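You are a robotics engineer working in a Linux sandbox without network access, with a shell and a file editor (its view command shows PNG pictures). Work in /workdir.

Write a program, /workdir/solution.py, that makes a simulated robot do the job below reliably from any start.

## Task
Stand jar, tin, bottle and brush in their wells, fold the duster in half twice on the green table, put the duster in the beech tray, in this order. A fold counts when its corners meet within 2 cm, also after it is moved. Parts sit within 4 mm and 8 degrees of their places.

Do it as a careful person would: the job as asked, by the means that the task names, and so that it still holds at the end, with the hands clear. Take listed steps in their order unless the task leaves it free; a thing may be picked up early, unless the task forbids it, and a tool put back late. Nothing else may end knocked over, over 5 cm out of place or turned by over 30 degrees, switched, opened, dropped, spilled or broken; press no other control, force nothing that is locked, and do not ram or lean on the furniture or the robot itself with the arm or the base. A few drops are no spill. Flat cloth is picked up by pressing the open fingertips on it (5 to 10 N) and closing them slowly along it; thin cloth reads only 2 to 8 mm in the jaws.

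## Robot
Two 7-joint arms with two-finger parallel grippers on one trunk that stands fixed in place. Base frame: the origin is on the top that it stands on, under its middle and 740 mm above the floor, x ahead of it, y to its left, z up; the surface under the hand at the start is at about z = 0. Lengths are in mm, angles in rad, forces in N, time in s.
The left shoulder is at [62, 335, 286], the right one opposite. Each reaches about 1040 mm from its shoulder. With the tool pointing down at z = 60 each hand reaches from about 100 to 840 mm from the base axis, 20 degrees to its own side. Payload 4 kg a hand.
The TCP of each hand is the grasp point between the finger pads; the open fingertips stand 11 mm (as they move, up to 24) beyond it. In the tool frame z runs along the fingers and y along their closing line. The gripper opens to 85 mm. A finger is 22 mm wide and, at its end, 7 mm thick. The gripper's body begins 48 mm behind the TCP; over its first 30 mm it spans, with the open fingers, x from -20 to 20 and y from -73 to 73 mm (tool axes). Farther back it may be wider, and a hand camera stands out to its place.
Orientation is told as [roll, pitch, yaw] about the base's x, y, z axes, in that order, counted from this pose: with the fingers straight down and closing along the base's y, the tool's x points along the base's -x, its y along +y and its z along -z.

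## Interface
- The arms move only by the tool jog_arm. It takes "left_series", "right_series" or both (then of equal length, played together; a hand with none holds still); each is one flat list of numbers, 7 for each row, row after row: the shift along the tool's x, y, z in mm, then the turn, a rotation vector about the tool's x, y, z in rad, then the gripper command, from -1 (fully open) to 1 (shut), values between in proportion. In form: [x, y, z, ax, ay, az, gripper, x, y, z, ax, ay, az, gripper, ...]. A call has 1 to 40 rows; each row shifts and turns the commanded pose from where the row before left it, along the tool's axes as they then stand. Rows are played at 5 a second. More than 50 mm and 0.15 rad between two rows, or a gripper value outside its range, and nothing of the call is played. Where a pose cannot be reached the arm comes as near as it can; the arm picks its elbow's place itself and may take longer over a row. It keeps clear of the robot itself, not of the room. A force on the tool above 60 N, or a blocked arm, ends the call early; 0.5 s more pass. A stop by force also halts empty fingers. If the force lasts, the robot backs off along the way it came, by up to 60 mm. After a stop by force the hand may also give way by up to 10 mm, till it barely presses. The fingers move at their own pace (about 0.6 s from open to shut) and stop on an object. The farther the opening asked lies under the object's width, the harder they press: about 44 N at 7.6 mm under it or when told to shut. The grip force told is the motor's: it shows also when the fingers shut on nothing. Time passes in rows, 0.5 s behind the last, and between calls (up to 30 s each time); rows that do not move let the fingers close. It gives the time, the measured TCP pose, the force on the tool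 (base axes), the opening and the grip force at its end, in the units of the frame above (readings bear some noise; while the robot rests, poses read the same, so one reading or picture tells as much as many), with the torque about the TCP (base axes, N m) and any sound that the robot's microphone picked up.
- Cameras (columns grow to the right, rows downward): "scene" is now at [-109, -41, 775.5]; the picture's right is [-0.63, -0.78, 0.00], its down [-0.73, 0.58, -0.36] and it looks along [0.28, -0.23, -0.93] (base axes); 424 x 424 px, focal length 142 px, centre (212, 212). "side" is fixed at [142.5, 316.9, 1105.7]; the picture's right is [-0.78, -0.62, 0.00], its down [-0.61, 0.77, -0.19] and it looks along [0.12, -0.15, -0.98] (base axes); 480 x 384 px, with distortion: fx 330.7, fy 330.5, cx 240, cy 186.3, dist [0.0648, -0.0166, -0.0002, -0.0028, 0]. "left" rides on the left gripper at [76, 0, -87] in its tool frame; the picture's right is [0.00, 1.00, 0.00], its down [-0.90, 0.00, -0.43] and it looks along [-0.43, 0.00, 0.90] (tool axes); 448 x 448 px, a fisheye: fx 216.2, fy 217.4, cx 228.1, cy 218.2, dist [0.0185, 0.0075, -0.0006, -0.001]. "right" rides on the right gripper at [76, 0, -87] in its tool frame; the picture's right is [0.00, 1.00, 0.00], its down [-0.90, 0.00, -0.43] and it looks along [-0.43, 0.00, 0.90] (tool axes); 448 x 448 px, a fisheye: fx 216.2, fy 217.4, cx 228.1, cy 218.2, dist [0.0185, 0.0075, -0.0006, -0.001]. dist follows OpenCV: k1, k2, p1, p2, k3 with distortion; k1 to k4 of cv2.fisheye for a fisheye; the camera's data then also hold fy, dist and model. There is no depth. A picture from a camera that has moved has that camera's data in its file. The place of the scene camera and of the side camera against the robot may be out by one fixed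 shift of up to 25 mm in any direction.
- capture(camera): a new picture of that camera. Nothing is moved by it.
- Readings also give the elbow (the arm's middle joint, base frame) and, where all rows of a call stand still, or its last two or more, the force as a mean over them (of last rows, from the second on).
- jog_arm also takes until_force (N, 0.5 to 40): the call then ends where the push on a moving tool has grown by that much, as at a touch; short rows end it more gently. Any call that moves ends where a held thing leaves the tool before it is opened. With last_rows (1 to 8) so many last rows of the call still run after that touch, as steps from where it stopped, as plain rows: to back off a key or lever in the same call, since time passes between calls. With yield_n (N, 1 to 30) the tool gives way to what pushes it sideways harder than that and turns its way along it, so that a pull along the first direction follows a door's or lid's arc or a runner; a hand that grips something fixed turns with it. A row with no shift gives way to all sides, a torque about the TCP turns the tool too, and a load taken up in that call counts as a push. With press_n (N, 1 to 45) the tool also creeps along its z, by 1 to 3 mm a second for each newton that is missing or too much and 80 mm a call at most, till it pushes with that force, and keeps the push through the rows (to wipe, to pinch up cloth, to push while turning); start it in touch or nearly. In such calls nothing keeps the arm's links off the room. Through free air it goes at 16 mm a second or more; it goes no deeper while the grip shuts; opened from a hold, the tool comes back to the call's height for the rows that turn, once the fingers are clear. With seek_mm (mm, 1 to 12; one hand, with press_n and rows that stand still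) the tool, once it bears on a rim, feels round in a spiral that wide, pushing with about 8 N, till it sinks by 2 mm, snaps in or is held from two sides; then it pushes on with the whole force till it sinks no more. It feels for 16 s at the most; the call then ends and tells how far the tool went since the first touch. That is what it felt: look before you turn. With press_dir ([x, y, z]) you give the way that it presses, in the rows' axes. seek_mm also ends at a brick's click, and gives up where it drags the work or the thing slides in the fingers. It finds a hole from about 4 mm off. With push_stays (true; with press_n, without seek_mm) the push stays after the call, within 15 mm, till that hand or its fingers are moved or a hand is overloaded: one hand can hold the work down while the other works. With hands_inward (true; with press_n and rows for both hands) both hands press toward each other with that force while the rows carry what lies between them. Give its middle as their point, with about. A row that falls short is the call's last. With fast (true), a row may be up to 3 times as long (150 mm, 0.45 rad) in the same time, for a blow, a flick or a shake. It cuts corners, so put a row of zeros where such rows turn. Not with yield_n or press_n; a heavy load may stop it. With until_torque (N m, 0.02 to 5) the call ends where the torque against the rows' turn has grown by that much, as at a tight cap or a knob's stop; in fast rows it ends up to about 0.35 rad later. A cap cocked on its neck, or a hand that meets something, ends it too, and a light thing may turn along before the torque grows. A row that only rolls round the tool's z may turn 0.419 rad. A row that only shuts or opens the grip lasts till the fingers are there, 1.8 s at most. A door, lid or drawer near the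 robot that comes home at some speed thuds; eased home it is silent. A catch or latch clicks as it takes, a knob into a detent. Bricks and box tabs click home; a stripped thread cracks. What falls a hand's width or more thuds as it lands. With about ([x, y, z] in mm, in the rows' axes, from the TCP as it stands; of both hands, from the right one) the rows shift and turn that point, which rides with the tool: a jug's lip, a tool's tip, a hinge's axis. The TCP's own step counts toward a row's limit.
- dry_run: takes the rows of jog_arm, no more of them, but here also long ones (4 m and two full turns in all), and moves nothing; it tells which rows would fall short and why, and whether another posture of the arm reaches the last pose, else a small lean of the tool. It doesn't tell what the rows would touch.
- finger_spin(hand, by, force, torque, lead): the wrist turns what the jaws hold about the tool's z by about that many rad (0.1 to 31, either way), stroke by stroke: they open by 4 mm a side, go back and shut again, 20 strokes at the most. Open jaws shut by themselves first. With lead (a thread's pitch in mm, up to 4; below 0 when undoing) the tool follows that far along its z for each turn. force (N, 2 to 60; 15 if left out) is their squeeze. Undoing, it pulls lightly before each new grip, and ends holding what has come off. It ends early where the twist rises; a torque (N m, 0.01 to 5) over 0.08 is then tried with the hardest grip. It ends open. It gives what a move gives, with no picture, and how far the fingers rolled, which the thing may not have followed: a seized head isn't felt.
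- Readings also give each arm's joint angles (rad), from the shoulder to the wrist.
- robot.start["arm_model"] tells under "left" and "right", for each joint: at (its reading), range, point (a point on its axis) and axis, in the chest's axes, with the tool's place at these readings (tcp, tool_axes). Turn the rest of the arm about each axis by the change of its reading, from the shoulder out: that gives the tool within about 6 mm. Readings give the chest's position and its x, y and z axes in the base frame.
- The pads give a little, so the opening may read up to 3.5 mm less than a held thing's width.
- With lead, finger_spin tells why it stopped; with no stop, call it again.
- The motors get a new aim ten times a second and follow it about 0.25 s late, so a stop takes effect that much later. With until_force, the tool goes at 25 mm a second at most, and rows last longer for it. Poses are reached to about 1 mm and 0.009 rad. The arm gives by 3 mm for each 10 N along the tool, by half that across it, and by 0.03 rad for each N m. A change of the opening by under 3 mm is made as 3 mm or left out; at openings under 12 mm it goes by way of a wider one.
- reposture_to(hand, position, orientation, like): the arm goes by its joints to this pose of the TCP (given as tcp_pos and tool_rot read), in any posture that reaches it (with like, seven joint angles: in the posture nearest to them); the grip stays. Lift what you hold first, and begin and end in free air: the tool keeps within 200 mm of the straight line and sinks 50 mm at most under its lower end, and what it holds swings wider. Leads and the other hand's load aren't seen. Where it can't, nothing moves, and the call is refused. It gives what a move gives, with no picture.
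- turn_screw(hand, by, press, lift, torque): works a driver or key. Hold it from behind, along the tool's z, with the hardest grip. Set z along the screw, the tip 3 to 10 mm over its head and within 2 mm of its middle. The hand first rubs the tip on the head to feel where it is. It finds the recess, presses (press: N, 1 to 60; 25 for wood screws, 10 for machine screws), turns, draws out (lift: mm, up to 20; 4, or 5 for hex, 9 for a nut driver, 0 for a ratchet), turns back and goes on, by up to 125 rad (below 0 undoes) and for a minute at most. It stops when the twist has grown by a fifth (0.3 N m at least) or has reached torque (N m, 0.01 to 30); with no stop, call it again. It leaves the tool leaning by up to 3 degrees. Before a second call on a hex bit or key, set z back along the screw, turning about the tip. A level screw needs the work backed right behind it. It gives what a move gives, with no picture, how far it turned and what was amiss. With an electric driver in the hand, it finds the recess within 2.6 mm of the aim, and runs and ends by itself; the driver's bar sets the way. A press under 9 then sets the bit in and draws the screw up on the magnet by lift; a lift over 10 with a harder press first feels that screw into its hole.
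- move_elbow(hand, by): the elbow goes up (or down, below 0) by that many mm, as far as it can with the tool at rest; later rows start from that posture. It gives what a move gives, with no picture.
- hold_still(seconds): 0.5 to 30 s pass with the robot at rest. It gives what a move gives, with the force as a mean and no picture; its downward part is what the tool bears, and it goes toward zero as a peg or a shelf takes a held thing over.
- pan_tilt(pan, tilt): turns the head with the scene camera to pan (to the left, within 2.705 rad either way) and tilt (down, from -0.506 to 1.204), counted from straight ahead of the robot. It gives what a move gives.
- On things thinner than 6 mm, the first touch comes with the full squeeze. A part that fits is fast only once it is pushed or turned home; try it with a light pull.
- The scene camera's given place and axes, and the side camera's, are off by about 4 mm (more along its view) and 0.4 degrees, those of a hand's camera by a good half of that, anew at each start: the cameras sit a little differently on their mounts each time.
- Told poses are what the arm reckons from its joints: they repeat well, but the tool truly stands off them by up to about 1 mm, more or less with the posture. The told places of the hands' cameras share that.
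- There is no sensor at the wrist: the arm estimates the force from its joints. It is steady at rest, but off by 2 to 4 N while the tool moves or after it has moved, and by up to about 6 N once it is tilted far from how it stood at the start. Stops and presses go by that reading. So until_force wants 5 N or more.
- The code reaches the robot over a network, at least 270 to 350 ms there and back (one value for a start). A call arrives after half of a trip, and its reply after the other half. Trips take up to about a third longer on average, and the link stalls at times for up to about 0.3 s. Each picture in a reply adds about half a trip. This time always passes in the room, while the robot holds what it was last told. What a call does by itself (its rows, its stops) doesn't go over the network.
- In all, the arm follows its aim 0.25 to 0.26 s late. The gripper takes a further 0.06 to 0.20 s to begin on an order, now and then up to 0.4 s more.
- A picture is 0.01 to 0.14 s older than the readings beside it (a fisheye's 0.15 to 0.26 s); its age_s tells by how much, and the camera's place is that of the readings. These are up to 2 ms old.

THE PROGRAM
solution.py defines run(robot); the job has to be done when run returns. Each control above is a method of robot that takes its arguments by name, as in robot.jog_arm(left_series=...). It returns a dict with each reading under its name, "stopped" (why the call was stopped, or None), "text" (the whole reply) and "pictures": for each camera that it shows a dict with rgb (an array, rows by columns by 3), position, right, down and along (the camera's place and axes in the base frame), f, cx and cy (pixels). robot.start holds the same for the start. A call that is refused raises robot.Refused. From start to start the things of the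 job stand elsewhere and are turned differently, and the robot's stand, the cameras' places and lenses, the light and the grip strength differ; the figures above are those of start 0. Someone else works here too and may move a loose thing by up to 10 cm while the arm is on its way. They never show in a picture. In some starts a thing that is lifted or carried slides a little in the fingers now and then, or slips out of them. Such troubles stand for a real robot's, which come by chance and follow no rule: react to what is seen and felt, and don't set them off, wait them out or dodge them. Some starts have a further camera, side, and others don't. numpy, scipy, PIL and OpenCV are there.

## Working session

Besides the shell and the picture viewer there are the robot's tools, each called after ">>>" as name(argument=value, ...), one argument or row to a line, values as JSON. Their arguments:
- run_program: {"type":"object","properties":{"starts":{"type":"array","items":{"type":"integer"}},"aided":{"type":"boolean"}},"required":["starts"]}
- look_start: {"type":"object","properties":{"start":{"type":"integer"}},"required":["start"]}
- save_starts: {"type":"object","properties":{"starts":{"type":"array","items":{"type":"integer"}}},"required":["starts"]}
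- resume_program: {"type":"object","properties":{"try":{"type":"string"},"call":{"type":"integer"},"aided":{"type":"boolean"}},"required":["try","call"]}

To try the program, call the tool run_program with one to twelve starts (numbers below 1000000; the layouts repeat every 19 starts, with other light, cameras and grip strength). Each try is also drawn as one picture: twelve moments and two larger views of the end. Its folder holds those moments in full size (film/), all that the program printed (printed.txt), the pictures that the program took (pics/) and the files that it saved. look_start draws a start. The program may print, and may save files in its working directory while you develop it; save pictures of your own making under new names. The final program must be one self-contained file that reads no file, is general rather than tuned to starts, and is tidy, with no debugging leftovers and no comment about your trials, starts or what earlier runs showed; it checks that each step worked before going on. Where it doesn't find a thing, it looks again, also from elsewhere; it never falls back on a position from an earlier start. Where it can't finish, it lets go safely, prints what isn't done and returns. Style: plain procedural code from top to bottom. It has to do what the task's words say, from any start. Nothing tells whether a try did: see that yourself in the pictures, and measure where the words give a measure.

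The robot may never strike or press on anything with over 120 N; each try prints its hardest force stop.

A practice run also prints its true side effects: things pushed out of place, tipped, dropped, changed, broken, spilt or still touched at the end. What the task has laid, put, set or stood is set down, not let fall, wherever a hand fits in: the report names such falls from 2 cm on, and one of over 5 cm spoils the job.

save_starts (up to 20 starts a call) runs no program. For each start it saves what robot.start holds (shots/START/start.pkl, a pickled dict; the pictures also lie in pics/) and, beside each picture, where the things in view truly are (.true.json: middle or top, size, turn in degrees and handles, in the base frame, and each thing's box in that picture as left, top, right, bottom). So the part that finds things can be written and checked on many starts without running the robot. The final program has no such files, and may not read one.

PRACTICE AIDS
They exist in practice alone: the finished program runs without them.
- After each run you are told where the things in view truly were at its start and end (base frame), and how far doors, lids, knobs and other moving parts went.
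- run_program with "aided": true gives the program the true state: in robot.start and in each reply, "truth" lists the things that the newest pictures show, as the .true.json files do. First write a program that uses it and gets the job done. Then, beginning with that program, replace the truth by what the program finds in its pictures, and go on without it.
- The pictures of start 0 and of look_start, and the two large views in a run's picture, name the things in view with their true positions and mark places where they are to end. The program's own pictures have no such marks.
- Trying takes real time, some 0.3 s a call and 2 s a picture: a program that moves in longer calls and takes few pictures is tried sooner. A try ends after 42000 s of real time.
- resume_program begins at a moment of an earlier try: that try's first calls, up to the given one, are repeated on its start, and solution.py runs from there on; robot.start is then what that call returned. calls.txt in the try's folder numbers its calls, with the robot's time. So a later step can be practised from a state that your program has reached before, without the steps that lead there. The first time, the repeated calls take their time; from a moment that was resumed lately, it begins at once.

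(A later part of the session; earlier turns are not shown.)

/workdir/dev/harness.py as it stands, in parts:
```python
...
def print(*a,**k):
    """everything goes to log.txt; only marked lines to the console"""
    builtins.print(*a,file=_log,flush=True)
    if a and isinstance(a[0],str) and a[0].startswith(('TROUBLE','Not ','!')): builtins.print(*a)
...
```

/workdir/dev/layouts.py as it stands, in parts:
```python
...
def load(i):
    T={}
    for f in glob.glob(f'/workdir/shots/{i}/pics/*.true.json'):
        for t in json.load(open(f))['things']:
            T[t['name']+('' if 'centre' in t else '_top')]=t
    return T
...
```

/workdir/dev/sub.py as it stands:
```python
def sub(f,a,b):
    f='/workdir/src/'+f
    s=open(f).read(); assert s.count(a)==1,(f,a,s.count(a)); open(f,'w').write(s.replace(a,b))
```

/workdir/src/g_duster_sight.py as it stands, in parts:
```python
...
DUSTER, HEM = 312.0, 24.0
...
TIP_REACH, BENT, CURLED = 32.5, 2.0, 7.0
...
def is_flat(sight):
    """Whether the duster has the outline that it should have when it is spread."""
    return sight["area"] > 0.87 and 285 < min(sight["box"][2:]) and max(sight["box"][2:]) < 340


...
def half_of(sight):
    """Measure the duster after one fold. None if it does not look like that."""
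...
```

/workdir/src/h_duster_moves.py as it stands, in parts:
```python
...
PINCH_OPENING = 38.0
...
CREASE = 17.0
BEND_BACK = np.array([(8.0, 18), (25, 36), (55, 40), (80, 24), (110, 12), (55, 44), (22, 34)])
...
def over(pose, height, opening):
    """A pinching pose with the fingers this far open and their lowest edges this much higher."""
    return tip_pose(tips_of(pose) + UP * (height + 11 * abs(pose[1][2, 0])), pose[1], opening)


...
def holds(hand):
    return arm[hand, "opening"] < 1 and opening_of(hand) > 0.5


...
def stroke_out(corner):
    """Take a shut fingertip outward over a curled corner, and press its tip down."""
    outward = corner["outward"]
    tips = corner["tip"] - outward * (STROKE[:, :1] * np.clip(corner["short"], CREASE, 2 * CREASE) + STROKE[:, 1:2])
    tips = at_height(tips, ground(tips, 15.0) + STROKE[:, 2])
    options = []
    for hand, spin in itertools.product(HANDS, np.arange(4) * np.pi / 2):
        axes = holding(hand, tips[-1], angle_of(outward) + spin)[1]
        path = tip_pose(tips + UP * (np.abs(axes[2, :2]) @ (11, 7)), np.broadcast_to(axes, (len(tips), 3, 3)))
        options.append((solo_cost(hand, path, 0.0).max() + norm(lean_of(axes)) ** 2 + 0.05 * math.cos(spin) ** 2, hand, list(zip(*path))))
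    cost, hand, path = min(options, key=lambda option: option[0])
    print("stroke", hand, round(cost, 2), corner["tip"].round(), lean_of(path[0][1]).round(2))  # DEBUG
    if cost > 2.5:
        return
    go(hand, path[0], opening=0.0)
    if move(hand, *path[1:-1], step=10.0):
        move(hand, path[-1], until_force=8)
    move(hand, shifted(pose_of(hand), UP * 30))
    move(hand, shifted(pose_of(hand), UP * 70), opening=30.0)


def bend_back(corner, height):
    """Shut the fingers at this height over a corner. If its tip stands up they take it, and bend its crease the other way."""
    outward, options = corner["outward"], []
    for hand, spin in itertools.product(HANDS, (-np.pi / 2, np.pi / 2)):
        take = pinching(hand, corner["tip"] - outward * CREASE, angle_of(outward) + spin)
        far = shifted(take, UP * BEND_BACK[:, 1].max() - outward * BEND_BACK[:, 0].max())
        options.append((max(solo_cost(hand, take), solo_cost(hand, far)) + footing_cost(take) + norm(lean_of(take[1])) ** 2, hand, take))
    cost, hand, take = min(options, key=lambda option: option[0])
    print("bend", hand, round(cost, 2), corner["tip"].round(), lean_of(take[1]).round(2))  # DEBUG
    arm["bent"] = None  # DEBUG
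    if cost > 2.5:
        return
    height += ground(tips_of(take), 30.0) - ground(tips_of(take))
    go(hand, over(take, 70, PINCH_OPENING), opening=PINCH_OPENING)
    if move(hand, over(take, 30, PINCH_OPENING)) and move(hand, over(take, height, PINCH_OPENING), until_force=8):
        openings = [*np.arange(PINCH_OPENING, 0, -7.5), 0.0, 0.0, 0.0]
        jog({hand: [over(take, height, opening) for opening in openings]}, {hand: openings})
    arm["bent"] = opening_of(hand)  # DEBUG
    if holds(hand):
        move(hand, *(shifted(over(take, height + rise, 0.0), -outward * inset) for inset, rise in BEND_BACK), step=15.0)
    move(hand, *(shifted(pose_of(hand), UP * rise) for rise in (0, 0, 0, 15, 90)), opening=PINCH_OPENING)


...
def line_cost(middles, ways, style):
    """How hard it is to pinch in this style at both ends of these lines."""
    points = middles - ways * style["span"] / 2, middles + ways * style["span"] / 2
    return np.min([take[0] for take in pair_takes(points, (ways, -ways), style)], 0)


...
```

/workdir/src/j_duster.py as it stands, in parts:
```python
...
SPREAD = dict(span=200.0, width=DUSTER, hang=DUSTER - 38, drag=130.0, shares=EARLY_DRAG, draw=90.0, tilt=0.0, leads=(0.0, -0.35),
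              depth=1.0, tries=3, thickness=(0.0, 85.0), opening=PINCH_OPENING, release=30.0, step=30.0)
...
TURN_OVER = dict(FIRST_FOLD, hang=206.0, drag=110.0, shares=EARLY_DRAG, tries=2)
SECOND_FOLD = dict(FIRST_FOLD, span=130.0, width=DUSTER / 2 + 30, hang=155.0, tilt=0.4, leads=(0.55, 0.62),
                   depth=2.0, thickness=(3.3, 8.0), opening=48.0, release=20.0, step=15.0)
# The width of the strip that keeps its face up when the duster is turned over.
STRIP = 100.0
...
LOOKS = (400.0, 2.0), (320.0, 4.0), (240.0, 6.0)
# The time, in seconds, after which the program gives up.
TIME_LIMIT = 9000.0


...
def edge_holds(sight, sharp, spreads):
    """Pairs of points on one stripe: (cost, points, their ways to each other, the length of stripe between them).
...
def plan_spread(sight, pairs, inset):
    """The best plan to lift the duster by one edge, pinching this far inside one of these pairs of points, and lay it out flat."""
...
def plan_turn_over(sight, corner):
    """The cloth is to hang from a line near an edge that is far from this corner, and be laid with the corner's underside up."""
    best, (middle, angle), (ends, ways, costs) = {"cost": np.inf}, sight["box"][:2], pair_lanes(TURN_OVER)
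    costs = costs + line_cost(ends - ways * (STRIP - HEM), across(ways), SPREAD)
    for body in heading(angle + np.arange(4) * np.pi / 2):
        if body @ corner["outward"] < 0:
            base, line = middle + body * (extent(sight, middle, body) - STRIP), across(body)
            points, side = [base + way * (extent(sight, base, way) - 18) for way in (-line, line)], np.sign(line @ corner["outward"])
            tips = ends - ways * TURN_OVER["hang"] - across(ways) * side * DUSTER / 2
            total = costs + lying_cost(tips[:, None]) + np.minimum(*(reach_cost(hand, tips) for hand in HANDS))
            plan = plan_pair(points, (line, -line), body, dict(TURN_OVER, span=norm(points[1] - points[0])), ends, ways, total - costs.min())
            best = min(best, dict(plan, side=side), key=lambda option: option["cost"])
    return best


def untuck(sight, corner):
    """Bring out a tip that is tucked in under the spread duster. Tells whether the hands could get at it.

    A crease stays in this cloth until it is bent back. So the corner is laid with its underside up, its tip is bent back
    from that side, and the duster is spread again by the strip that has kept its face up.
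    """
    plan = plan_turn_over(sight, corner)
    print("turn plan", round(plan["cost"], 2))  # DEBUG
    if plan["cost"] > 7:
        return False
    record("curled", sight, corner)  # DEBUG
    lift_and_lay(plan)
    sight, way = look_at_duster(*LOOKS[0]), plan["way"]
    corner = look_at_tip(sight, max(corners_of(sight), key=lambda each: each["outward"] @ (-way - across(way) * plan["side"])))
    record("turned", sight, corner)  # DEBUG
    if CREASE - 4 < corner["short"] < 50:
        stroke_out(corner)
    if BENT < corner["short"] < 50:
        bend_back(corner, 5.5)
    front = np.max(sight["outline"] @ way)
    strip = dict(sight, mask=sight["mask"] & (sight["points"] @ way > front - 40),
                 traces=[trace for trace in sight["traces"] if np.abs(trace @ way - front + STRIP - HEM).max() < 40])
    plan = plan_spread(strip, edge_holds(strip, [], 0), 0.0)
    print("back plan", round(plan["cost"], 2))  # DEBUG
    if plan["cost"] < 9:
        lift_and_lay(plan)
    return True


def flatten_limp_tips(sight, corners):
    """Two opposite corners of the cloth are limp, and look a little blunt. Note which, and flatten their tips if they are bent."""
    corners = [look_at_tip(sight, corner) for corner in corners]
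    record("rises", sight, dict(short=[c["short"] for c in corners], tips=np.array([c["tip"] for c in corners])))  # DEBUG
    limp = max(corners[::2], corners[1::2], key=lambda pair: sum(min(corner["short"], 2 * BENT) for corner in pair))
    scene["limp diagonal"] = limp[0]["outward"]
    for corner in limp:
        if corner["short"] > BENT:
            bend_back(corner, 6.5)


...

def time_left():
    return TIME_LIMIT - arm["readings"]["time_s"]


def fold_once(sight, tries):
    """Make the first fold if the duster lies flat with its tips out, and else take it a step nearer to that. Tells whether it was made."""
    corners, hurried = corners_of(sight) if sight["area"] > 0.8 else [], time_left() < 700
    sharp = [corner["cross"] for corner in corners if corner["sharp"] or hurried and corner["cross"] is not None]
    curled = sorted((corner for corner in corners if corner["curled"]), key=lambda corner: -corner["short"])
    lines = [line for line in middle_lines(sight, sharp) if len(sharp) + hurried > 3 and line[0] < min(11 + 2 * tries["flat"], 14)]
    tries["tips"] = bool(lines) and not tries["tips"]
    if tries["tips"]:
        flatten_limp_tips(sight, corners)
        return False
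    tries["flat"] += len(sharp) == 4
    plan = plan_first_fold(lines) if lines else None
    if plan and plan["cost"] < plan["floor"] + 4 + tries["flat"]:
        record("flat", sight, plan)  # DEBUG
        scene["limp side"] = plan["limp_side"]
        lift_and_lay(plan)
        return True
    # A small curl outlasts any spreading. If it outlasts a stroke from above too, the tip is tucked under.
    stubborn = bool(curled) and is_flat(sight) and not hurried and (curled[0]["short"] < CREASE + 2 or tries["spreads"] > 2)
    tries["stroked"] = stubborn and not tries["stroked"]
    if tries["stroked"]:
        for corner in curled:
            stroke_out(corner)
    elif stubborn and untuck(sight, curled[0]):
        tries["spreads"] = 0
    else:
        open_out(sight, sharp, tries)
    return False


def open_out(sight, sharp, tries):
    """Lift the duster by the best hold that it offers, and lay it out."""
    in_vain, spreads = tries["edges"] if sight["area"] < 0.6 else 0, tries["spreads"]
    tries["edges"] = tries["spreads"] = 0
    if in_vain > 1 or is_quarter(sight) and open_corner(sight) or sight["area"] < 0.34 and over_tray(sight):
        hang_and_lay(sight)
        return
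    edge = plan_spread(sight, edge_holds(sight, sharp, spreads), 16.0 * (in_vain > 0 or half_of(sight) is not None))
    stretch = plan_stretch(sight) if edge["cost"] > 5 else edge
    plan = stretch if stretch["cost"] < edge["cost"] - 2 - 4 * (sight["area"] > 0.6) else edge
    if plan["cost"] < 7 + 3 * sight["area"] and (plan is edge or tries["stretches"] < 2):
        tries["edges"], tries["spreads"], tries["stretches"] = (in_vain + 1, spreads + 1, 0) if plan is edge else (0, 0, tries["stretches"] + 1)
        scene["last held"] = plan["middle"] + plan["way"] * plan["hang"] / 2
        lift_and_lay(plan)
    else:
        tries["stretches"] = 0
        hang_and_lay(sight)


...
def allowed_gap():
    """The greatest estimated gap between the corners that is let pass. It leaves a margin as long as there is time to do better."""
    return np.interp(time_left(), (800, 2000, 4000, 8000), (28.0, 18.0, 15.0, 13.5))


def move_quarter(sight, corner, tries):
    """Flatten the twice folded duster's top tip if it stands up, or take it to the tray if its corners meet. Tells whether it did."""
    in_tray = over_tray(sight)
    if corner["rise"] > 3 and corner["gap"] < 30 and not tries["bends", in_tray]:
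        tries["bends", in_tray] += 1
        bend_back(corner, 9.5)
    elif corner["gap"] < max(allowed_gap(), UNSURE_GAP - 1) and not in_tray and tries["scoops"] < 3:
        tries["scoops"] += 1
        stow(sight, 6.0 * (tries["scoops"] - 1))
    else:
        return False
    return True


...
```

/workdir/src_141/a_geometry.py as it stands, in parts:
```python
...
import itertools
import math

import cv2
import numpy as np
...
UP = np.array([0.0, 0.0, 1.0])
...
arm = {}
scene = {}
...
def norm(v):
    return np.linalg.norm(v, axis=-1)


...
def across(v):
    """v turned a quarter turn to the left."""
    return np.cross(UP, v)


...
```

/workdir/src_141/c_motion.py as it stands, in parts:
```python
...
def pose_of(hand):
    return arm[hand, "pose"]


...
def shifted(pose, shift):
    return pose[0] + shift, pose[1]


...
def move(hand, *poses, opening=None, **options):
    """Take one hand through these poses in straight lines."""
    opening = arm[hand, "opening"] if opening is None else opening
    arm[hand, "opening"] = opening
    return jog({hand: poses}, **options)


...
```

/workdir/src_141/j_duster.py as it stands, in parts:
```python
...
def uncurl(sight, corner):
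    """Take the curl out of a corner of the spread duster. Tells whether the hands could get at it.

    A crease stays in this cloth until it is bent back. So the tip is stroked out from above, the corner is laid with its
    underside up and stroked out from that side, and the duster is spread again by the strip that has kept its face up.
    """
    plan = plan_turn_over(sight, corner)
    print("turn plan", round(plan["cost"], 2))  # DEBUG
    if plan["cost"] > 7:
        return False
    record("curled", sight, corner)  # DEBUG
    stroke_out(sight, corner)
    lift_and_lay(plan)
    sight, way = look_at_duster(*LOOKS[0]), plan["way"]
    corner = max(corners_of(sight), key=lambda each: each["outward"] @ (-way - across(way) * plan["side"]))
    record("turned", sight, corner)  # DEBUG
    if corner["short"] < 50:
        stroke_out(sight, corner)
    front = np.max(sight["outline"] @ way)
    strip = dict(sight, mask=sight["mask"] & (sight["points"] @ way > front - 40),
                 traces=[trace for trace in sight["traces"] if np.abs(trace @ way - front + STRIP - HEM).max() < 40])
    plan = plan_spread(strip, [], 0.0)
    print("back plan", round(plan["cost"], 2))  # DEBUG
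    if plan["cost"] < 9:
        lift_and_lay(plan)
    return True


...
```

View /workdir/out/sp.png

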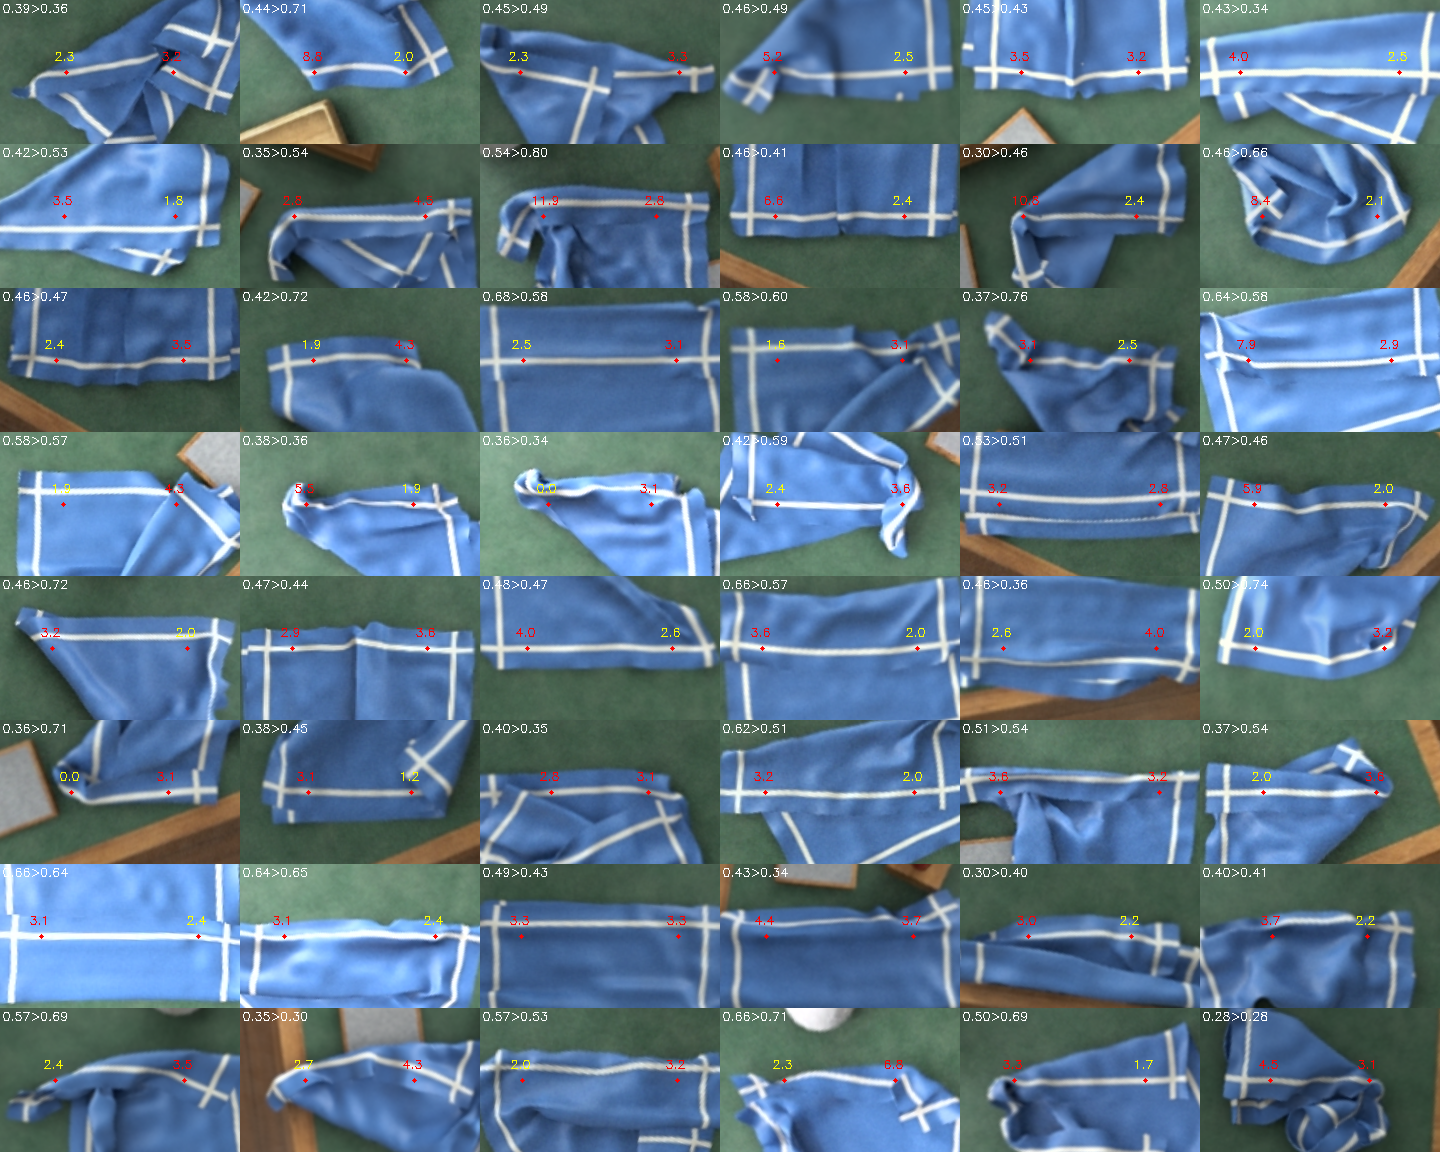

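```bash
cd /workdir; ls -la --time-style=full-iso runs/147_start116 | grep -v "v0[0-9][1-9].pkl\|s0.*png" | head -30; cat > dev/d7.py <<'EOF'
import glob,os,re,collections,time
R=collections.defaultdict(list)
for d in glob.glob('/workdir/runs/1[2-4]*_*'):
    try:
        c=open(d+'/calls.txt').read().strip().split('\n'); fs=[os.path.getmtime(f) for f in glob.glob(d+'/*')]
        R[d[14:17]].append((min(fs),max(fs),len(c),c[0][:30],c[-1][:30]))
    except Exception as e: pass
for k in sorted(R):
    t0=min(r[0] for r in R[k]); print(k,len(R[k]),time.strftime('%d %H:%M',time.gmtime(t0)),[(round(r[0]-t0),round(r[1]-t0),r[2]) for r in sorted(R[k],key=lambda r:r[1])],R[k][0][4])
EOF
python3 dev/d7.py
```

```text
total 40988
drwxr-xr-x   4 agent agent    4096 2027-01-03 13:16:34.000405103 +0000 .
drwxr-xr-x 299 agent agent   12288 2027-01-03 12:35:25.236314872 +0000 ..
-rw-r--r--   1 agent agent    7277 1970-01-01 00:00:00.000000000 +0000 calls.txt
drwxr-xr-x   2 agent agent    4096 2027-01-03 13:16:33.812405096 +0000 film
-rw-r--r--   1 agent agent 1210578 1970-01-01 00:00:00.000000000 +0000 film.png
-rw-r--r--   1 agent agent   12893 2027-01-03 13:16:09.527194593 +0000 log.txt
drwxr-xr-x   2 agent agent    4096 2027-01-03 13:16:04.311383384 +0000 pics
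-rw-r--r--   1 agent agent      98 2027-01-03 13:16:09.527194593 +0000 printed.txt
-rw-r--r--   1 agent agent   15864 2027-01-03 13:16:04.376404020 +0000 rec.jsonl
-rw-r--r--   1 agent agent  143272 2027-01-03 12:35:02.354833408 +0000 solution.py
-rw-r--r--   1 agent agent  607896 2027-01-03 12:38:03.966907303 +0000 v010.pkl
-rw-r--r--   1 agent agent  607900 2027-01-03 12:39:27.949927677 +0000 v020.pkl
-rw-r--r--   1 agent agent  607849 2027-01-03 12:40:45.399048481 +0000 v030.pkl
-rw-r--r--   1 agent agent  607986 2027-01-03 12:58:45.674580571 +0000 v040.pkl
-rw-r--r--   1 agent agent  607987 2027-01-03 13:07:17.898114080 +0000 v050.pkl
-rw-r--r--   1 agent agent  608151 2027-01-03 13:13:39.224908791 +0000 v060.pkl
120 1 01 00:00 [(0, 1798859387, 222)] 222 627.9 s capture
121 1 01 00:00 [(0, 1798860208, 221)] 221 633.5 s capture
122 1 01 00:00 [(0, 1798860590, 221)] 221 634.6 s capture
123 1 01 00:00 [(0, 1798861144, 243)] 243 681.2 s capture
124 1 01 00:00 [(0, 1798861522, 242)] 242 679.1 s capture
125 1 01 00:00 [(0, 1798862401, 219)] 219 640.2 s capture
126 1 01 00:00 [(0, 1798864234, 238)] 238 784.5 s capture
127 1 01 00:00 [(0, 1798864785, 242)] 242 726.1 s capture
128 12 01 00:00 [(0, 1798867894, 395), (0, 1798868014, 371), (0, 1798868232, 393), (0, 1798868241, 363), (0, 1798868456, 376), (0, 1798868640, 382), (0, 1798868677, 409), (0, 1798868685, 407), (0, 1798868716, 397), (0, 1798868767, 393), (0, 1798868774, 388), (0, 1798868960, 436)] 376 1334.7 s capture
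129 12 01 00:00 [(0, 1798873577, 268), (0, 1798873603, 259), (0, 1798873727, 276), (0, 1798873727, 256), (0, 1798873761, 258), (0, 1798873787, 249), (0, 1798873794, 260), (0, 1798873828, 254), (0, 1798873852, 288), (0, 1798873863, 285), (0, 1798873899, 252), (0, 1798874063, 256)] 276 1013.5 s capture
130 1 01 00:00 [(0, 1798876324, 182)] 182 686.0 s capture
132 12 01 00:00 [(0, 1798928234, 407), (0, 1798928697, 410), (0, 1798928713, 406), (0, 1798928720, 436), (0, 1798928810, 403), (0, 1798928818, 398), (0, 1798928823, 414), (0, 1798928845, 399), (0, 1798928868, 407), (0, 1798928969, 411), (0, 1798929016, 395), (0, 1798929069, 460)] 407 1370.2 s capture
133 1 01 00:00 [(0, 1798932044, 256)] 256 766.4 s capture
134 12 01 00:00 [(0, 1798940980, 535), (0, 1798941215, 552), (0, 1798941255, 551), (0, 1798941359, 525), (0, 1798941376, 624), (0, 1798941487, 550), (0, 1798941637, 583), (0, 1798941701, 521), (0, 1798941739, 530), (0, 1798941770, 512), (0, 1798941795, 563), (0, 1798941968, 579)] 535 1838.8 s capture
135 1 01 00:00 [(0, 1798946165, 334)] 334 738.3 s capture
136 1 01 00:00 [(0, 1798949439, 246)] 246 728.0 s capture
137 1 01 00:00 [(0, 1798950223, 225)] 225 632.9 s capture
138 1 01 00:00 [(0, 1798954436, 205)] 205 598.0 s capture
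139 12 01 00:00 [(0, 1798964278, 866), (0, 1798964745, 960), (0, 1798964755, 871), (0, 1798964799, 868), (0, 1798965037, 813), (0, 1798965178, 911), (0, 1798965200, 894), (0, 1798965299, 909), (0, 1798965322, 830), (0, 1798965733, 918), (0, 1798965784, 881), (0, 1798965835, 971)] 909 2977.4 s move_elbow
140 1 01 00:00 [(0, 1798968689, 230)] 230 703.8 s capture
141 12 01 00:00 [(0, 1798973392, 230), (0, 1798973665, 388), (0, 1798974005, 367), (0, 1798974855, 478), (0, 1798974989, 431), (0, 1798975034, 447), (0, 1798975039, 468), (0, 1798975085, 451), (0, 1798975117, 511), (0, 1798975303, 505), (0, 1798975336, 512), (0, 1798975481, 436)] 511 1639.6 s jog_arm
142 1 01 00:00 [(0, 1798977709, 219)] 219 663.3 s capture
143 1 01 00:00 [(0, 1798977950, 231)] 231 726.9 s capture
144 1 01 00:00 [(0, 1798978909, 329)] 329 1027.3 s capture
145 1 01 00:00 [(0, 1798979017, 214)] 214 656.0 s capture
146 1 01 00:00 [(0, 1798979226, 230)] 230 707.1 s capture
147 12 01 00:00 [(0, 1798982194, 364), (0, 1798982587, 482), (0, 1798982738, 471), (0, 1798982766, 487), (0, 1798982825, 480), (0, 1798983150, 451), (0, 1798983159, 451), (0, 1798983251, 451), (0, 1798983344, 454), (0, 1798983366, 484), (0, 1798983370, 444), (0, 1798983485, 438)] 487 1562.2 s jog_arm
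```

```bash
cd /workdir; cat > dev/d8.py <<'EOF'
import pickle,numpy as np,glob,json
out=pickle.load(open('/tmp/sp.pkl','rb'))
for lo,hi in((0,.42),(.42,.48),(.48,.55),(.55,.62)):
    for a,b in((0,155),(155,201)):
        s=''
        for inset in(0,1):
            R=[r for r in out if lo<=r['area']<hi and a<=r['span']<b and (r['blue'].min()>.8)==inset and not r['special']]
            s+=f'  inset{inset}: n {len(R)}'+(f' after {np.mean([r["after"] for r in R]):.2f} >.75 {np.mean([r["after"]>.75 for r in R]):.2f} thick {np.mean([max(r["lifted"])>=2.8 for r in R]):.2f}' if R else '')
        print(lo,hi,'span',a,s)
print('judge')
rows=[]
for d in sorted(glob.glob('/workdir/runs/1[2-4]*_*/rec.jsonl')):
    last=None
    for l in open(d):
        x=json.loads(l); j=x.get('judge')
        if x.get('stage')==2 and x.get('C') and j and 'rise' in j and 'blunt' in j:
            C=np.array(x['C']); g=max(np.linalg.norm(p-q) for p in C for q in C)
            if last is not None and np.abs(C-last).max()<2.5: continue
            last=C; est=np.sqrt(((np.maximum(j['long'],0)+j['short'])**2).sum()+(j['blunt']/2)**2+(0.85*max(j['rise']+5,0))**2)
            rows.append((est,g,*j['short'],*j['long'],j['blunt'],j['rise'],x['tray'],int(d[14:17])))
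X=np.array(sorted(set(rows))); np.save('/tmp/judge.npy',X); np.set_printoptions(suppress=True,linewidth=150)
print(X[X[:,0]<26].round().astype(int))
EOF
python3 dev/d8.py
```

```text
0 0.42 span 0   inset0: n 34 after 0.52 >.75 0.15 thick 0.76  inset1: n 8 after 0.41 >.75 0.00 thick 0.62
0 0.42 span 155   inset0: n 21 after 0.63 >.75 0.48 thick 0.48  inset1: n 7 after 0.52 >.75 0.29 thick 0.86
0.42 0.48 span 0   inset0: n 19 after 0.63 >.75 0.32 thick 0.58  inset1: n 8 after 0.50 >.75 0.12 thick 0.62
0.42 0.48 span 155   inset0: n 29 after 0.62 >.75 0.28 thick 0.66  inset1: n 14 after 0.69 >.75 0.50 thick 0.43
0.48 0.55 span 0   inset0: n 17 after 0.59 >.75 0.24 thick 0.59  inset1: n 6 after 0.69 >.75 0.67 thick 0.17
0.48 0.55 span 155   inset0: n 37 after 0.74 >.75 0.57 thick 0.32  inset1: n 47 after 0.75 >.75 0.64 thick 0.19
0.55 0.62 span 0   inset0: n 7 after 0.75 >.75 0.86 thick 0.71  inset1: n 3 after 0.72 >.75 0.67 thick 0.67
0.55 0.62 span 155   inset0: n 26 after 0.86 >.75 0.81 thick 0.15  inset1: n 8 after 0.70 >.75 0.50 thick 0.38
judge
[[  7  57   0 ...  -1   1 139]
 [  8  52   1 ...  -1   0 139]
 [  9  16   2 ...  -1   1 139]
 ...
 [ 25  29  14 ...   5   0 139]
 [ 25  31   0 ...   5   1 139]
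 [ 26  42   0 ...  19   1 139]]
```

```bash
cd /workdir; cat > /tmp/j.py <<'EOF'
import numpy as np
X=np.load('/tmp/judge.npy')
for name,s in(('139',X[:,-1]==139),('other',X[:,-1]!=139)):
    print(name,s.sum())
    for a,b in((0,12),(12,14),(14,16),(16,18),(18,20),(20,22),(22,25),(25,30)):
        g=X[s&(X[:,0]>=a)&(X[:,0]<b),1]; print('  ',a,b,sorted(g.round().astype(int).tolist()))
EOF
python3 /tmp/j.py; sed -n 110,135p src/d_vision.py; cat src/c_motion.py
```

```text
139 97
   0 12 [15, 16, 23, 29, 36, 52, 57]
   12 14 [11, 14, 26, 27, 28, 37]
   14 16 [14, 16, 16, 16, 21, 21, 22, 25, 25, 26, 33, 34, 34, 35, 35, 36, 37, 38]
   16 18 [13, 13, 18, 19, 23, 24, 27, 28, 34, 34, 35, 38]
   18 20 [17, 18, 21, 22, 23, 27, 28, 29, 29, 32, 33, 35, 39]
   20 22 [21, 26, 26, 27, 32, 33, 34, 37, 37, 41, 44]
   22 25 [20, 21, 22, 26, 27, 27, 29, 36, 36, 37, 37, 38, 44, 50]
   25 30 [29, 31, 32, 38, 38, 42, 71]
other 30
   0 12 [9, 10, 11, 14, 14, 15]
   12 14 [11, 15, 16, 17, 19, 19, 19]
   14 16 [13, 19, 20, 27]
   16 18 [16, 17, 19, 20]
   18 20 [14, 18, 29]
   20 22 [14]
   22 25 [16, 25]
   25 30 [102]
    best = None
    for hand in hands:
        bearing = angle_of(target - SHOULDER[hand])
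        axes = tool_axes(bearing + facings, leans[:, None] * heading(bearing + sides))
        poses = target - axes[..., 2] * distance - axes @ CAMERA_AT, axes
        points, spins = in_base(poses, np.concatenate([hand_hull(85), arm[hand, "load"]])), wrap(facings)
        costs = (3 * pose_cost(hand, poses) + np.abs(leans - slant)
                 + tight(np.minimum(things_gap(points), points[..., 2].min(-1)), 15, 30)
                 + 0.03 * np.abs(spins - to_polar(hand, pose_of(hand))[5]) + norm(poses[0] - pose_of(hand)[0]) / 5000
                 + (0.1 * spins ** 2 if spin is None else 0.5 * np.abs(spins - spin))
                 + (0 if side is None else 0.2 * np.abs(wrap(bearing + sides - side))))
        index = np.argmin(costs)
        if best is None or costs[index] < best[0]:
            best = costs[index], hand, (poses[0][index], axes[index])
    cost, hand, pose = best
    if cost > 4:
        raise Trouble("no camera can be brought there")
    go(hand, pose, opening=None if len(arm[hand, "load"]) else 85.0)
    return capture(hand)


def grid(middle, half, step, z=0.0):
    """Points of a level square; the first index runs along x, the second along y."""
    steps = np.arange(-half, half + step / 2, step)
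    return at_height(np.stack(np.meshgrid(middle[0] + steps, middle[1] + steps, indexing="ij"), -1), z)



# ---------------------------------------------------------------- motion

def note(reply):
    """Keep the readings of a reply."""
    arm["readings"] = reply
    for hand in HANDS:
        axes = Rotation.from_euler("xyz", reply[hand + "_tool_rot"]).as_matrix() @ TOOL_DOWN
        arm[hand, "pose"] = np.array(reply[hand + "_tcp_pos"], float), axes
    return reply


def command(name, **arguments):
    """Use one of the robot's controls."""
    try:
        return note(getattr(arm["robot"], name)(**arguments))
    except arm["robot"].Refused as refusal:
        raise Trouble(f"{name} was refused ({refusal})") from refusal


def pose_of(hand):
    return arm[hand, "pose"]


def aim_of(hand):
    """The pose from which the next row counts: it differs from the true one while the hand presses."""
    return arm.get((hand, "aim"), pose_of(hand))


def opening_of(hand):
    return arm["readings"][hand + "_opening"]


def shifted(pose, shift):
    return pose[0] + shift, pose[1]


def rows_along(paths, openings, step):
    """Cut the hands' paths into rows of equal number."""
    rows = {hand: [] for hand in paths}
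    now = {hand: aim_of(hand) + (arm[hand, "opening"],) for hand in paths}
    for index in range(len(next(iter(paths.values())))):
        goal = {hand: tuple(paths[hand][index]) + (openings[hand][index],) for hand in paths}
        turns = {hand: turn_between(now[hand][1], goal[hand][1]) for hand in paths}
        count = max(max(1, math.ceil(norm(goal[hand][0] - now[hand][0]) / step), math.ceil(norm(turns[hand]) / 0.14))
                    for hand in paths)
        for hand in paths:
            for part in range(count):
                axes = now[hand][1] @ turn(turns[hand] * part / count)
                opening = now[hand][2] + (goal[hand][2] - now[hand][2]) * (part + 1) / count
                rows[hand].append([*((goal[hand][0] - now[hand][0]) / count @ axes), *(turns[hand] / count),
                                   np.clip(1 - opening / 42.5, -1, 1)])
        now = goal
    return rows


def jog(paths, openings=None, step=45.0, pressing=False, **options):
    """Take the hands through their lists of poses together. Tells whether they got to the end."""
    if openings is None:
        openings = {hand: [arm[hand, "opening"]] * len(paths[hand]) for hand in paths}
    rows = rows_along(paths, openings, step)
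    arrived = True
    for first in range(0, len(next(iter(rows.values()))), 40):
        series = {hand + "_series": [float(v) for row in rows[hand][first:first + 40] for v in row] for hand in rows}
        reply = command("jog_arm", **series, **options)
        for hand in rows:
            arm[hand, "opening"] = 42.5 * (1 - series[hand + "_series"][-1])
            arm.pop((hand, "aim"), None)
        if reply["stopped"] or "out of reach" in reply["text"]:
            arrived = False
            break
    if arrived and pressing:
        for hand in paths:
            arm[hand, "aim"] = tuple(paths[hand][-1])
    return arrived


def move(hand, *poses, opening=None, **options):
    """Take one hand through these poses in straight lines."""
    opening = arm[hand, "opening"] if opening is None else opening
    arm[hand, "opening"] = opening
    return jog({hand: poses}, **options)


def set_opening(hand, opening, rows=1):
    """Open or shut a hand where it stands."""
    return move(hand, *[aim_of(hand)] * rows, opening=opening)


def to_polar(hand, pose):
    """A pose as seen from the arm's foot: bearing, radius, height, lean outward and sideways, spin."""
    offset = at_height(pose[0] - SHOULDER[hand])
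    bearing, lean = angle_of(offset), lean_of(pose[1])
    return np.array([bearing, norm(offset), pose[0][2], lean @ heading(bearing), lean @ across(heading(bearing)),
                     wrap(facing_of(pose[1]) - bearing)])


def from_polar(hand, polar):
    bearing, radius, height, outward, sideways, spin = np.moveaxis(np.asarray(polar, float), -1, 0)
    way = heading(bearing)
    lean = way * outward[..., None] + across(way) * sideways[..., None]
    return at_height(SHOULDER[hand] + way * radius[..., None], height), tool_axes(bearing + spin, lean)


def polar_ends(hand, goal):
    """The present pose and the goal in polar terms, with the spins counted as the wrist joint counts them."""
    start, end = to_polar(hand, aim_of(hand)), to_polar(hand, goal)
    present = -SIDE[hand] * arm["readings"][hand + "_joint angles"][6]
    start[5] = present + wrap(start[5] - present)
    wrist_bearing = angle_of(elbow_and_wrist(hand, goal)[1] - SHOULDER[hand])
    wanted = wrap(facing_of(goal[1]) - wrist_bearing)
    end[5] = wanted + wrap(end[5] - wanted)
    return start, end


def polar_path(hand, stations):
    """Poses along curves round the arm's foot through these polar stations."""
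    polars = []
    for a, b in zip(stations, stations[1:]):
        positions, axes = from_polar(hand, np.linspace(a, b, 11))
        length = max(norm(np.diff(positions, axis=0)).max() / 44,
                     max(norm(turn_between(p, q)) for p, q in zip(axes, axes[1:])) / 0.135)
        polars += list(np.linspace(a, b, 1 + max(1, math.ceil(10 * length)))[1:])
    return from_polar(hand, np.array(polars))


def way_to(hand, goal, opening, lowest):
    """Poses along a low way to the goal that keeps the hand clear of everything, and what it holds over the table."""
    start, end = polar_ends(hand, goal)
    hull = np.concatenate([hand_hull(arm[hand, "opening"] if opening is None else opening), arm[hand, "load"]])
    holding_something = len(arm[hand, "load"]) > 0 or arm[hand, "opening"] < 1
    ways = []
    for floor in (lowest, lowest + 25, lowest + 50, lowest + 80, lowest + 120):
        first, last = (np.r_[s[:2], max(s[2], floor), s[3:]] for s in (start, end))
        for radius, rise in ((None, 0), (300, 0), (400, 0), (520, 0), (300, 120), (400, 120), (520, 120)):
            between = [first + (last - first) * s for s in (0.2, 0.8) if radius]
            stations = [first, *(np.r_[s[0], radius, s[2] + rise, s[3:]] for s in between), last]
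            path = polar_path(hand, [first] + stations)
            points = in_base(path, hull)
            cost = np.max(strain(hand, path) + tight(room_gap(hand, path), 15, 60)
                          + tight(arm_gap(hand, path, pose_of(OTHER[hand])), 25, 80)
                          + 3 * tight(np.minimum(things_gap(points), points[..., 2].min(-1)), 5, 16)
                          + holding_something * np.minimum(tight(-box_distance(path[0], scene["table"]), 0, 60), 1))
            ways.append((max(cost, 0.4) + 0.2 * bool(radius) + floor / 1000, stations))
            if cost < 0.4:
                break
    stations = min(ways, key=lambda way: way[0])[1]
    return zip(*polar_path(hand, [start] + [s for s in stations if norm(s - start) > 0 and norm(s - end) > 0] + [end]))


def travel(hand, goal, opening=None, lowest=150.0, step=45.0):
    """Swing a hand to a pose. If a joint is at its end, sort the joints out and go on."""
    for attempt in range(3):
        if attempt or wrist_is_flipped(hand):
            sort_joints(hand)
        if move(hand, *way_to(hand, goal, opening, lowest), opening=opening, step=step):
            raise_elbow(hand, 130)
            return
        if arm["readings"]["stopped"]:
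            break
    arm[hand, "missed"].append(goal)
    raise Trouble(f"the {hand} hand did not get there: {arm['readings']['stopped'] or 'out of reach'}")


def wrist_is_flipped(hand):
    twist, bend = arm["readings"][hand + "_joint angles"][4:6]
    return abs(twist) > 2.1 and bend < -0.3


def sort_joints(hand):
    """Bring the arm back to its usual posture, at a high pose with the wrist nearly straight, where that takes little room."""
    present = to_polar(hand, pose_of(hand))
    polars = np.array([[present[0] + swing, radius, 300, -lean, 0, np.clip(present[5], -1, 1)]
                       for swing in (0, -0.4, 0.4, -0.8, 0.8) for radius in range(380, 601, 20) for lean in np.arange(0.3, 1.2, 0.05)])
    poses = from_polar(hand, polars)
    costs = (strain(hand, poses) + tight(room_gap(hand, poses), 60, 150) + 4 * np.abs(joint_angles(hand, poses)[:, 5] - 0.25)
             + tight(arm_gap(hand, poses, pose_of(OTHER[hand])), 60, 150) + 0.2 * np.abs(polars[:, 0] - present[0]))
    pose = from_polar(hand, polars[np.argmin(costs)])
    move(hand, *way_to(hand, pose, None, 250.0))
    print("sort", hand, arm["readings"][hand + "_joint angles"])  # DEBUG
    reposture(hand, pose)
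    print("sorted", hand, arm["readings"][hand + "_joint angles"])  # DEBUG


def raise_elbow(hand, slack):
    """Bring the elbow back up if it has swung aside by more than `slack`."""
    stray = elbow_and_wrist(hand, pose_of(hand))[0] - arm["readings"][hand + "_elbow"]
    if norm(stray) > slack and stray[2] > 6:
        command("move_elbow", hand=hand, by=float(stray[2]))


def reposture(hand, goal):
    """Go to a pose in free air by the joints, ending with the elbow up."""
    angles = Rotation.from_matrix(goal[1] @ TOOL_DOWN).as_euler("xyz")
    command("reposture_to", hand=hand, position=goal[0].tolist(), orientation=angles.tolist(), like=joint_angles(hand, goal).tolist())
    arm.pop((hand, "aim"), None)


def choose_parks():
    """Give each arm a high pose on its own side that is out of the other's way."""
    scene["park"] = {}
    for hand in HANDS:
        bearings = SIDE[hand] * np.arange(1.6, -0.1, -0.1)
        poses = from_polar(hand, [[bearing, 300, 330, 0, 0, 0] for bearing in bearings])
        gaps = room_gap(hand, poses)
        best = int(np.argmax(gaps >= min(100, gaps.max())))
        scene["park"][hand] = poses[0][best], poses[1][best]


def park(hand):
    if norm(pose_of(hand)[0] - scene["park"][hand][0]) > 20:
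        travel(hand, scene["park"][hand])
        raise_elbow(hand, 70)


def go(hand, goal, **options):
    """Travel to a pose with the other arm parked."""
    park(OTHER[hand])
    travel(hand, goal, **options)
```

```bash
cd /workdir; cat > dev/d9.py <<'EOF'
import re,glob,numpy as np,collections
S=collections.defaultdict(list)
for f in sorted(glob.glob('/workdir/runs/1[2-4]*_*/log.txt')):
    seq=[]
    for l in open(f):
        m=re.match(r'sight v(\d+) t=(\d+) area (\S+)',l)
        if m: seq.append([int(m[2]),float(m[3]),None,0])
        elif seq and seq[-1][2] is None:
            if l.startswith(('turn plan','back plan','second plan','stow','judge')): seq[-1][2]='x'
            elif l.startswith('hang'): seq[-1][2]='hang'
            elif l.startswith('pair'):
                s=int(l.split()[2]); seq[-1][2]='stretch' if s>300 else 'x' if s>200 else 'short' if s<150 else 'long'; seq[-1][3]=float(l.split()[1])
    for i,(t,a,act,c) in enumerate(seq[:-1]):
        if a<.62 and act not in(None,'x'):
            later=[s[0] for s in seq[i+1:] if s[1]>=.85]; k=int(np.digitize(a,(.33,.42,.5)))
            S[k,act].append(((later[0] if later else seq[-1][0])-t,bool(later),seq[i+1][1]))
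for k in sorted(S):
    X=np.array(S[k]); print(k,len(X),'time to open',round(X[:,0].sum()/max(X[:,1].sum(),1)),'next area',X[:,2].mean().round(2))
EOF
python3 dev/d9.py; grep -n -A28 "^def plan_turn_over" src_134/j_duster.py | cut -c1-190
```

```text
(0, 'hang') 178 time to open 320 next area 0.36
(0, 'long') 4 time to open 1033 next area 0.38
(0, 'short') 12 time to open 334 next area 0.48
(0, 'stretch') 93 time to open 373 next area 0.42
(1, 'hang') 19 time to open 452 next area 0.38
(1, 'long') 27 time to open 312 next area 0.62
(1, 'short') 27 time to open 287 next area 0.52
(1, 'stretch') 87 time to open 285 next area 0.49
(2, 'hang') 12 time to open 360 next area 0.38
(2, 'long') 68 time to open 214 next area 0.65
(2, 'short') 27 time to open 236 next area 0.64
(2, 'stretch') 63 time to open 280 next area 0.54
(3, 'hang') 12 time to open 353 next area 0.42
(3, 'long') 103 time to open 137 next area 0.77
(3, 'short') 58 time to open 425 next area 0.42
(3, 'stretch') 9 time to open 274 next area 0.6
```

```bash
cd /workdir; python3 - <<'EOF'
import json
for s in (99,105,108):
    for l in open(f'/workdir/runs/147_start{s}/rec.jsonl'):
        x=json.loads(l)
        if x['stage']==0 and x['plan'].get('tilt'): print(s,x['v'],x['plan']['first'],x['shut'],x['lifted'],x.get('takeleans'))
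EOF
cp -r src src_147
cat > /tmp/e.py <<'EOF'
exec(open('/workdir/dev/sub.py').read())
sub('a_geometry.py','import math\n','import math\nimport time\n')
sub('j_duster.py','''# The time, in seconds, after which the program gives up.
TIME_LIMIT = 9000.0
''','''# The time, in seconds, after which the program gives up: by the robot's clock and by the computer's.
TIME_LIMIT, REAL_TIME_LIMIT = 12000.0, 19000.0
''')
sub('j_duster.py','''def time_left():
    return TIME_LIMIT - arm["readings"]["time_s"]
''','''def time_left():
    """How many of the robot's seconds are left, if the two clocks keep their pace."""
    used = arm["readings"]["time_s"]
    return min(TIME_LIMIT, used * REAL_TIME_LIMIT / (time.time() - arm["began"] + 1)) - used
''')
sub('j_duster.py','''line_cost(ends - ways * (STRIP - HEM), across(ways), SPREAD)''','''line_cost(ends - ways * (TURN_OVER["hang"] - HEM), across(ways), SPREAD)''')
sub('j_duster.py','''    from that side, and the duster is spread again by the strip that has kept its face up.''','''    from that side, and the duster is spread again with that face up.''')
sub('j_duster.py','''    if BENT < corner["short"] < 50:
        bend_back(corner, 5.5)
    front = np.max(sight["outline"] @ way)
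    strip = dict(sight, mask=sight["mask"] & (sight["points"] @ way > front - 40),
                 traces=[trace for trace in sight["traces"] if np.abs(trace @ way - front + STRIP - HEM).max() < 40])
    plan = plan_spread(strip, edge_holds(strip, [], 0), 0.0)
''','''    if corner["short"] < 50:
        bend_back(corner, 5.5)
    rear = [trace for trace in sight["traces"] if np.max(trace @ way) < np.min(sight["outline"] @ way) + 3 * HEM]
    plan = plan_spread(sight, edge_holds(dict(sight, traces=rear), [], 0), 0.0)
''')
sub('j_duster.py','''def flatten_limp_tips(''','''def uncurl(sight, curled, tries):
    """Stroke curled tips out. One that stays is bent back, or untucked if it does not stand up. Tells whether anything could be done."""
    tries["curls"] += 1
    if tries["curls"] == 1:
        for corner in curled:
            stroke_out(corner)
    elif tries["curls"] > 2 or not bend_back(curled[0], 8.0):
        if not untuck(sight, curled[0]):
            return False
        tries["curls"] = tries["spreads"] = tries["tips"] = 0
    return True


def flatten_limp_tips(''')
sub('j_duster.py','''    tries["tips"] = bool(lines) and not tries["tips"]
    if tries["tips"]:
        flatten_limp_tips(sight, corners)''','''    if lines and not tries["tips"]:
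        tries["tips"], tries["curls"] = 1, 0
        flatten_limp_tips(sight, corners)''')
sub('j_duster.py','''        scene["limp side"] = plan["limp_side"]
''','''        scene["limp side"], tries["tips"] = plan["limp_side"], 0
''')
sub('j_duster.py','''    # A small curl outlasts any spreading. If it outlasts a stroke from above too, the tip is tucked under.
    stubborn = bool(curled) and is_flat(sight) and not hurried and (curled[0]["short"] < CREASE + 2 or tries["spreads"] > 2)
    tries["stroked"] = stubborn and not tries["stroked"]
    if tries["stroked"]:
        for corner in curled:
            stroke_out(corner)
    elif stubborn and untuck(sight, curled[0]):
        tries["spreads"] = 0
    else:
        open_out(sight, sharp, tries)
''','''    # Spreading draws a large curl out, but a small one outlasts it.
    stubborn = curled and is_flat(sight) and (curled[0]["short"] < CREASE + 2 or tries["curls"] or tries["spreads"] > 2)
    if hurried or not (stubborn and uncurl(sight, curled, tries)):
        open_out(sight, sharp, tries)
''')
sub('j_duster.py','''    tries["edges"] = tries["spreads"] = 0
''','''    tries["edges"] = tries["spreads"] = tries["curls"] = tries["tips"] = 0
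''')
sub('j_duster.py','''    edge = plan_spread(sight, edge_holds(sight, sharp, spreads), 16.0 * (in_vain > 0 or half_of(sight) is not None))
''','''    # Where the cloth lies double, a pinch farther from the hem takes the upper layer alone.
    edge = plan_spread(sight, edge_holds(sight, sharp, spreads), 16.0 * (in_vain > 0 or 0.42 < sight["area"] < 0.55))
''')
sub('j_duster.py','(28.0, 18.0, 15.0, 13.5)','(28.0, 21.0, 17.5, 15.0)')
sub('j_duster.py','corner["rise"] > 3 and','corner["rise"] > 5.5 and')
sub('j_duster.py','thickness=(3.3, 8.0)','thickness=(3.15, 8.0)')
sub('j_duster.py','''# The width of the strip that keeps its face up when the duster is turned over.''','''# How far from its edge the duster is held when it is turned over.''')
sub('h_duster_moves.py','''If its tip stands up they take it, and bend its crease the other way."""''','''If its tip stands up they take it, and bend its crease the other way.

    Tells whether they did.
    """''')
sub('h_duster_moves.py','''    if cost > 2.5:
        return
    height +=''','''    if cost > 2.5:
        return False
    height +=''')
sub('h_duster_moves.py','''    if holds(hand):
        move(hand, *(shifted(over(take, height + rise, 0.0), -outward * inset) for inset, rise in BEND_BACK), step=15.0)
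    move(hand, *(shifted(pose_of(hand), UP * rise) for rise in (0, 0, 0, 15, 90)), opening=PINCH_OPENING)
''','''    caught = holds(hand)
    if caught:
        move(hand, *(shifted(over(take, height + rise, 0.0), -outward * inset) for inset, rise in BEND_BACK), step=15.0)
    move(hand, *(shifted(pose_of(hand), UP * rise) for rise in (0, 0, 0, 15, 90)), opening=PINCH_OPENING)
    return caught
''')
EOF
python3 /tmp/e.py; grep -n -A22 "^def begin" src/*.py; grep -n "bend.*\|stroke " runs/147_start{102,108,109,110,112}/log.txt | awk '$3>2.5' | cut -c1-140
```

```text
99 82 right [4.5, 3.8] [3.8, 2.1] [[-0.19, 0.06, 0.0], [0.38, -0.12, 0.0]]
105 45 left [8.9, 3.0] [3.3, 3.0] [[-0.4, 0.01, 0.0], [0.0, -0.0, 0.0]]
108 48 right [2.8, 2.8] [2.4, 2.8] [[0.0, -0.0, 0.0], [0.39, -0.09, 0.0]]
src/e_survey.py:248:def begin(robot):
src/e_survey.py-249-    """Take in the state at the start and bring both arms to their parks."""
src/e_survey.py-250-    arm.clear()
src/e_survey.py-251-    scene.clear()
src/e_survey.py-252-    arm["robot"], scene["solids"] = robot, {}
src/e_survey.py-253-    note(robot.start)
src/e_survey.py-254-    for hand in HANDS:
src/e_survey.py-255-        arm[hand, "opening"], arm[hand, "load"], arm[hand, "missed"] = 85.0, NO_LOAD, []
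src/e_survey.py-256-    views = [make_view(picture, camera) for camera, picture in robot.start["pictures"].items() if camera != "side"]
src/e_survey.py-257-    angles = np.radians(np.arange(0, 180, 1.5))
src/e_survey.py-258-    try:
src/e_survey.py-259-        find_table(views, angles)
src/e_survey.py-260-    except Trouble:
src/e_survey.py-261-        for pan in (-0.8, 0.0, 0.8):
src/e_survey.py-262-            command("pan_tilt", pan=pan, tilt=0.9)
src/e_survey.py-263-            views.append(capture("scene"))
src/e_survey.py-264-        find_table(views, angles)
src/e_survey.py-265-    choose_parks()
src/e_survey.py-266-    for hand in sorted(HANDS, key=lambda h: -SIDE[h] * pose_of(h)[0][1]):
src/e_survey.py-267-        reposture(hand, scene["park"][hand])
runs/147_start102/log.txt:217:bend left 14.25 [190. 494.  10.] [-0.31  0.4   0.  ]
runs/147_start108/log.txt:107:bend left 8.49 [146. -42.   0.] [-0. -0.  0.]
runs/147_start109/log.txt:136:stroke right 3.18 [139.   2.   0.] [0. 0. 0.]
runs/147_start109/log.txt:137:stroke right 3.16 [ 131. -308.    0.] [0.66 0.23 0.  ]
runs/147_start110/log.txt:82:bend right 32.56 [481. -89.   0.] [0. 0. 0.]
runs/147_start112/log.txt:228:bend right 11.27 [ 586. -278.    0.] [0. 0. 0.]
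```

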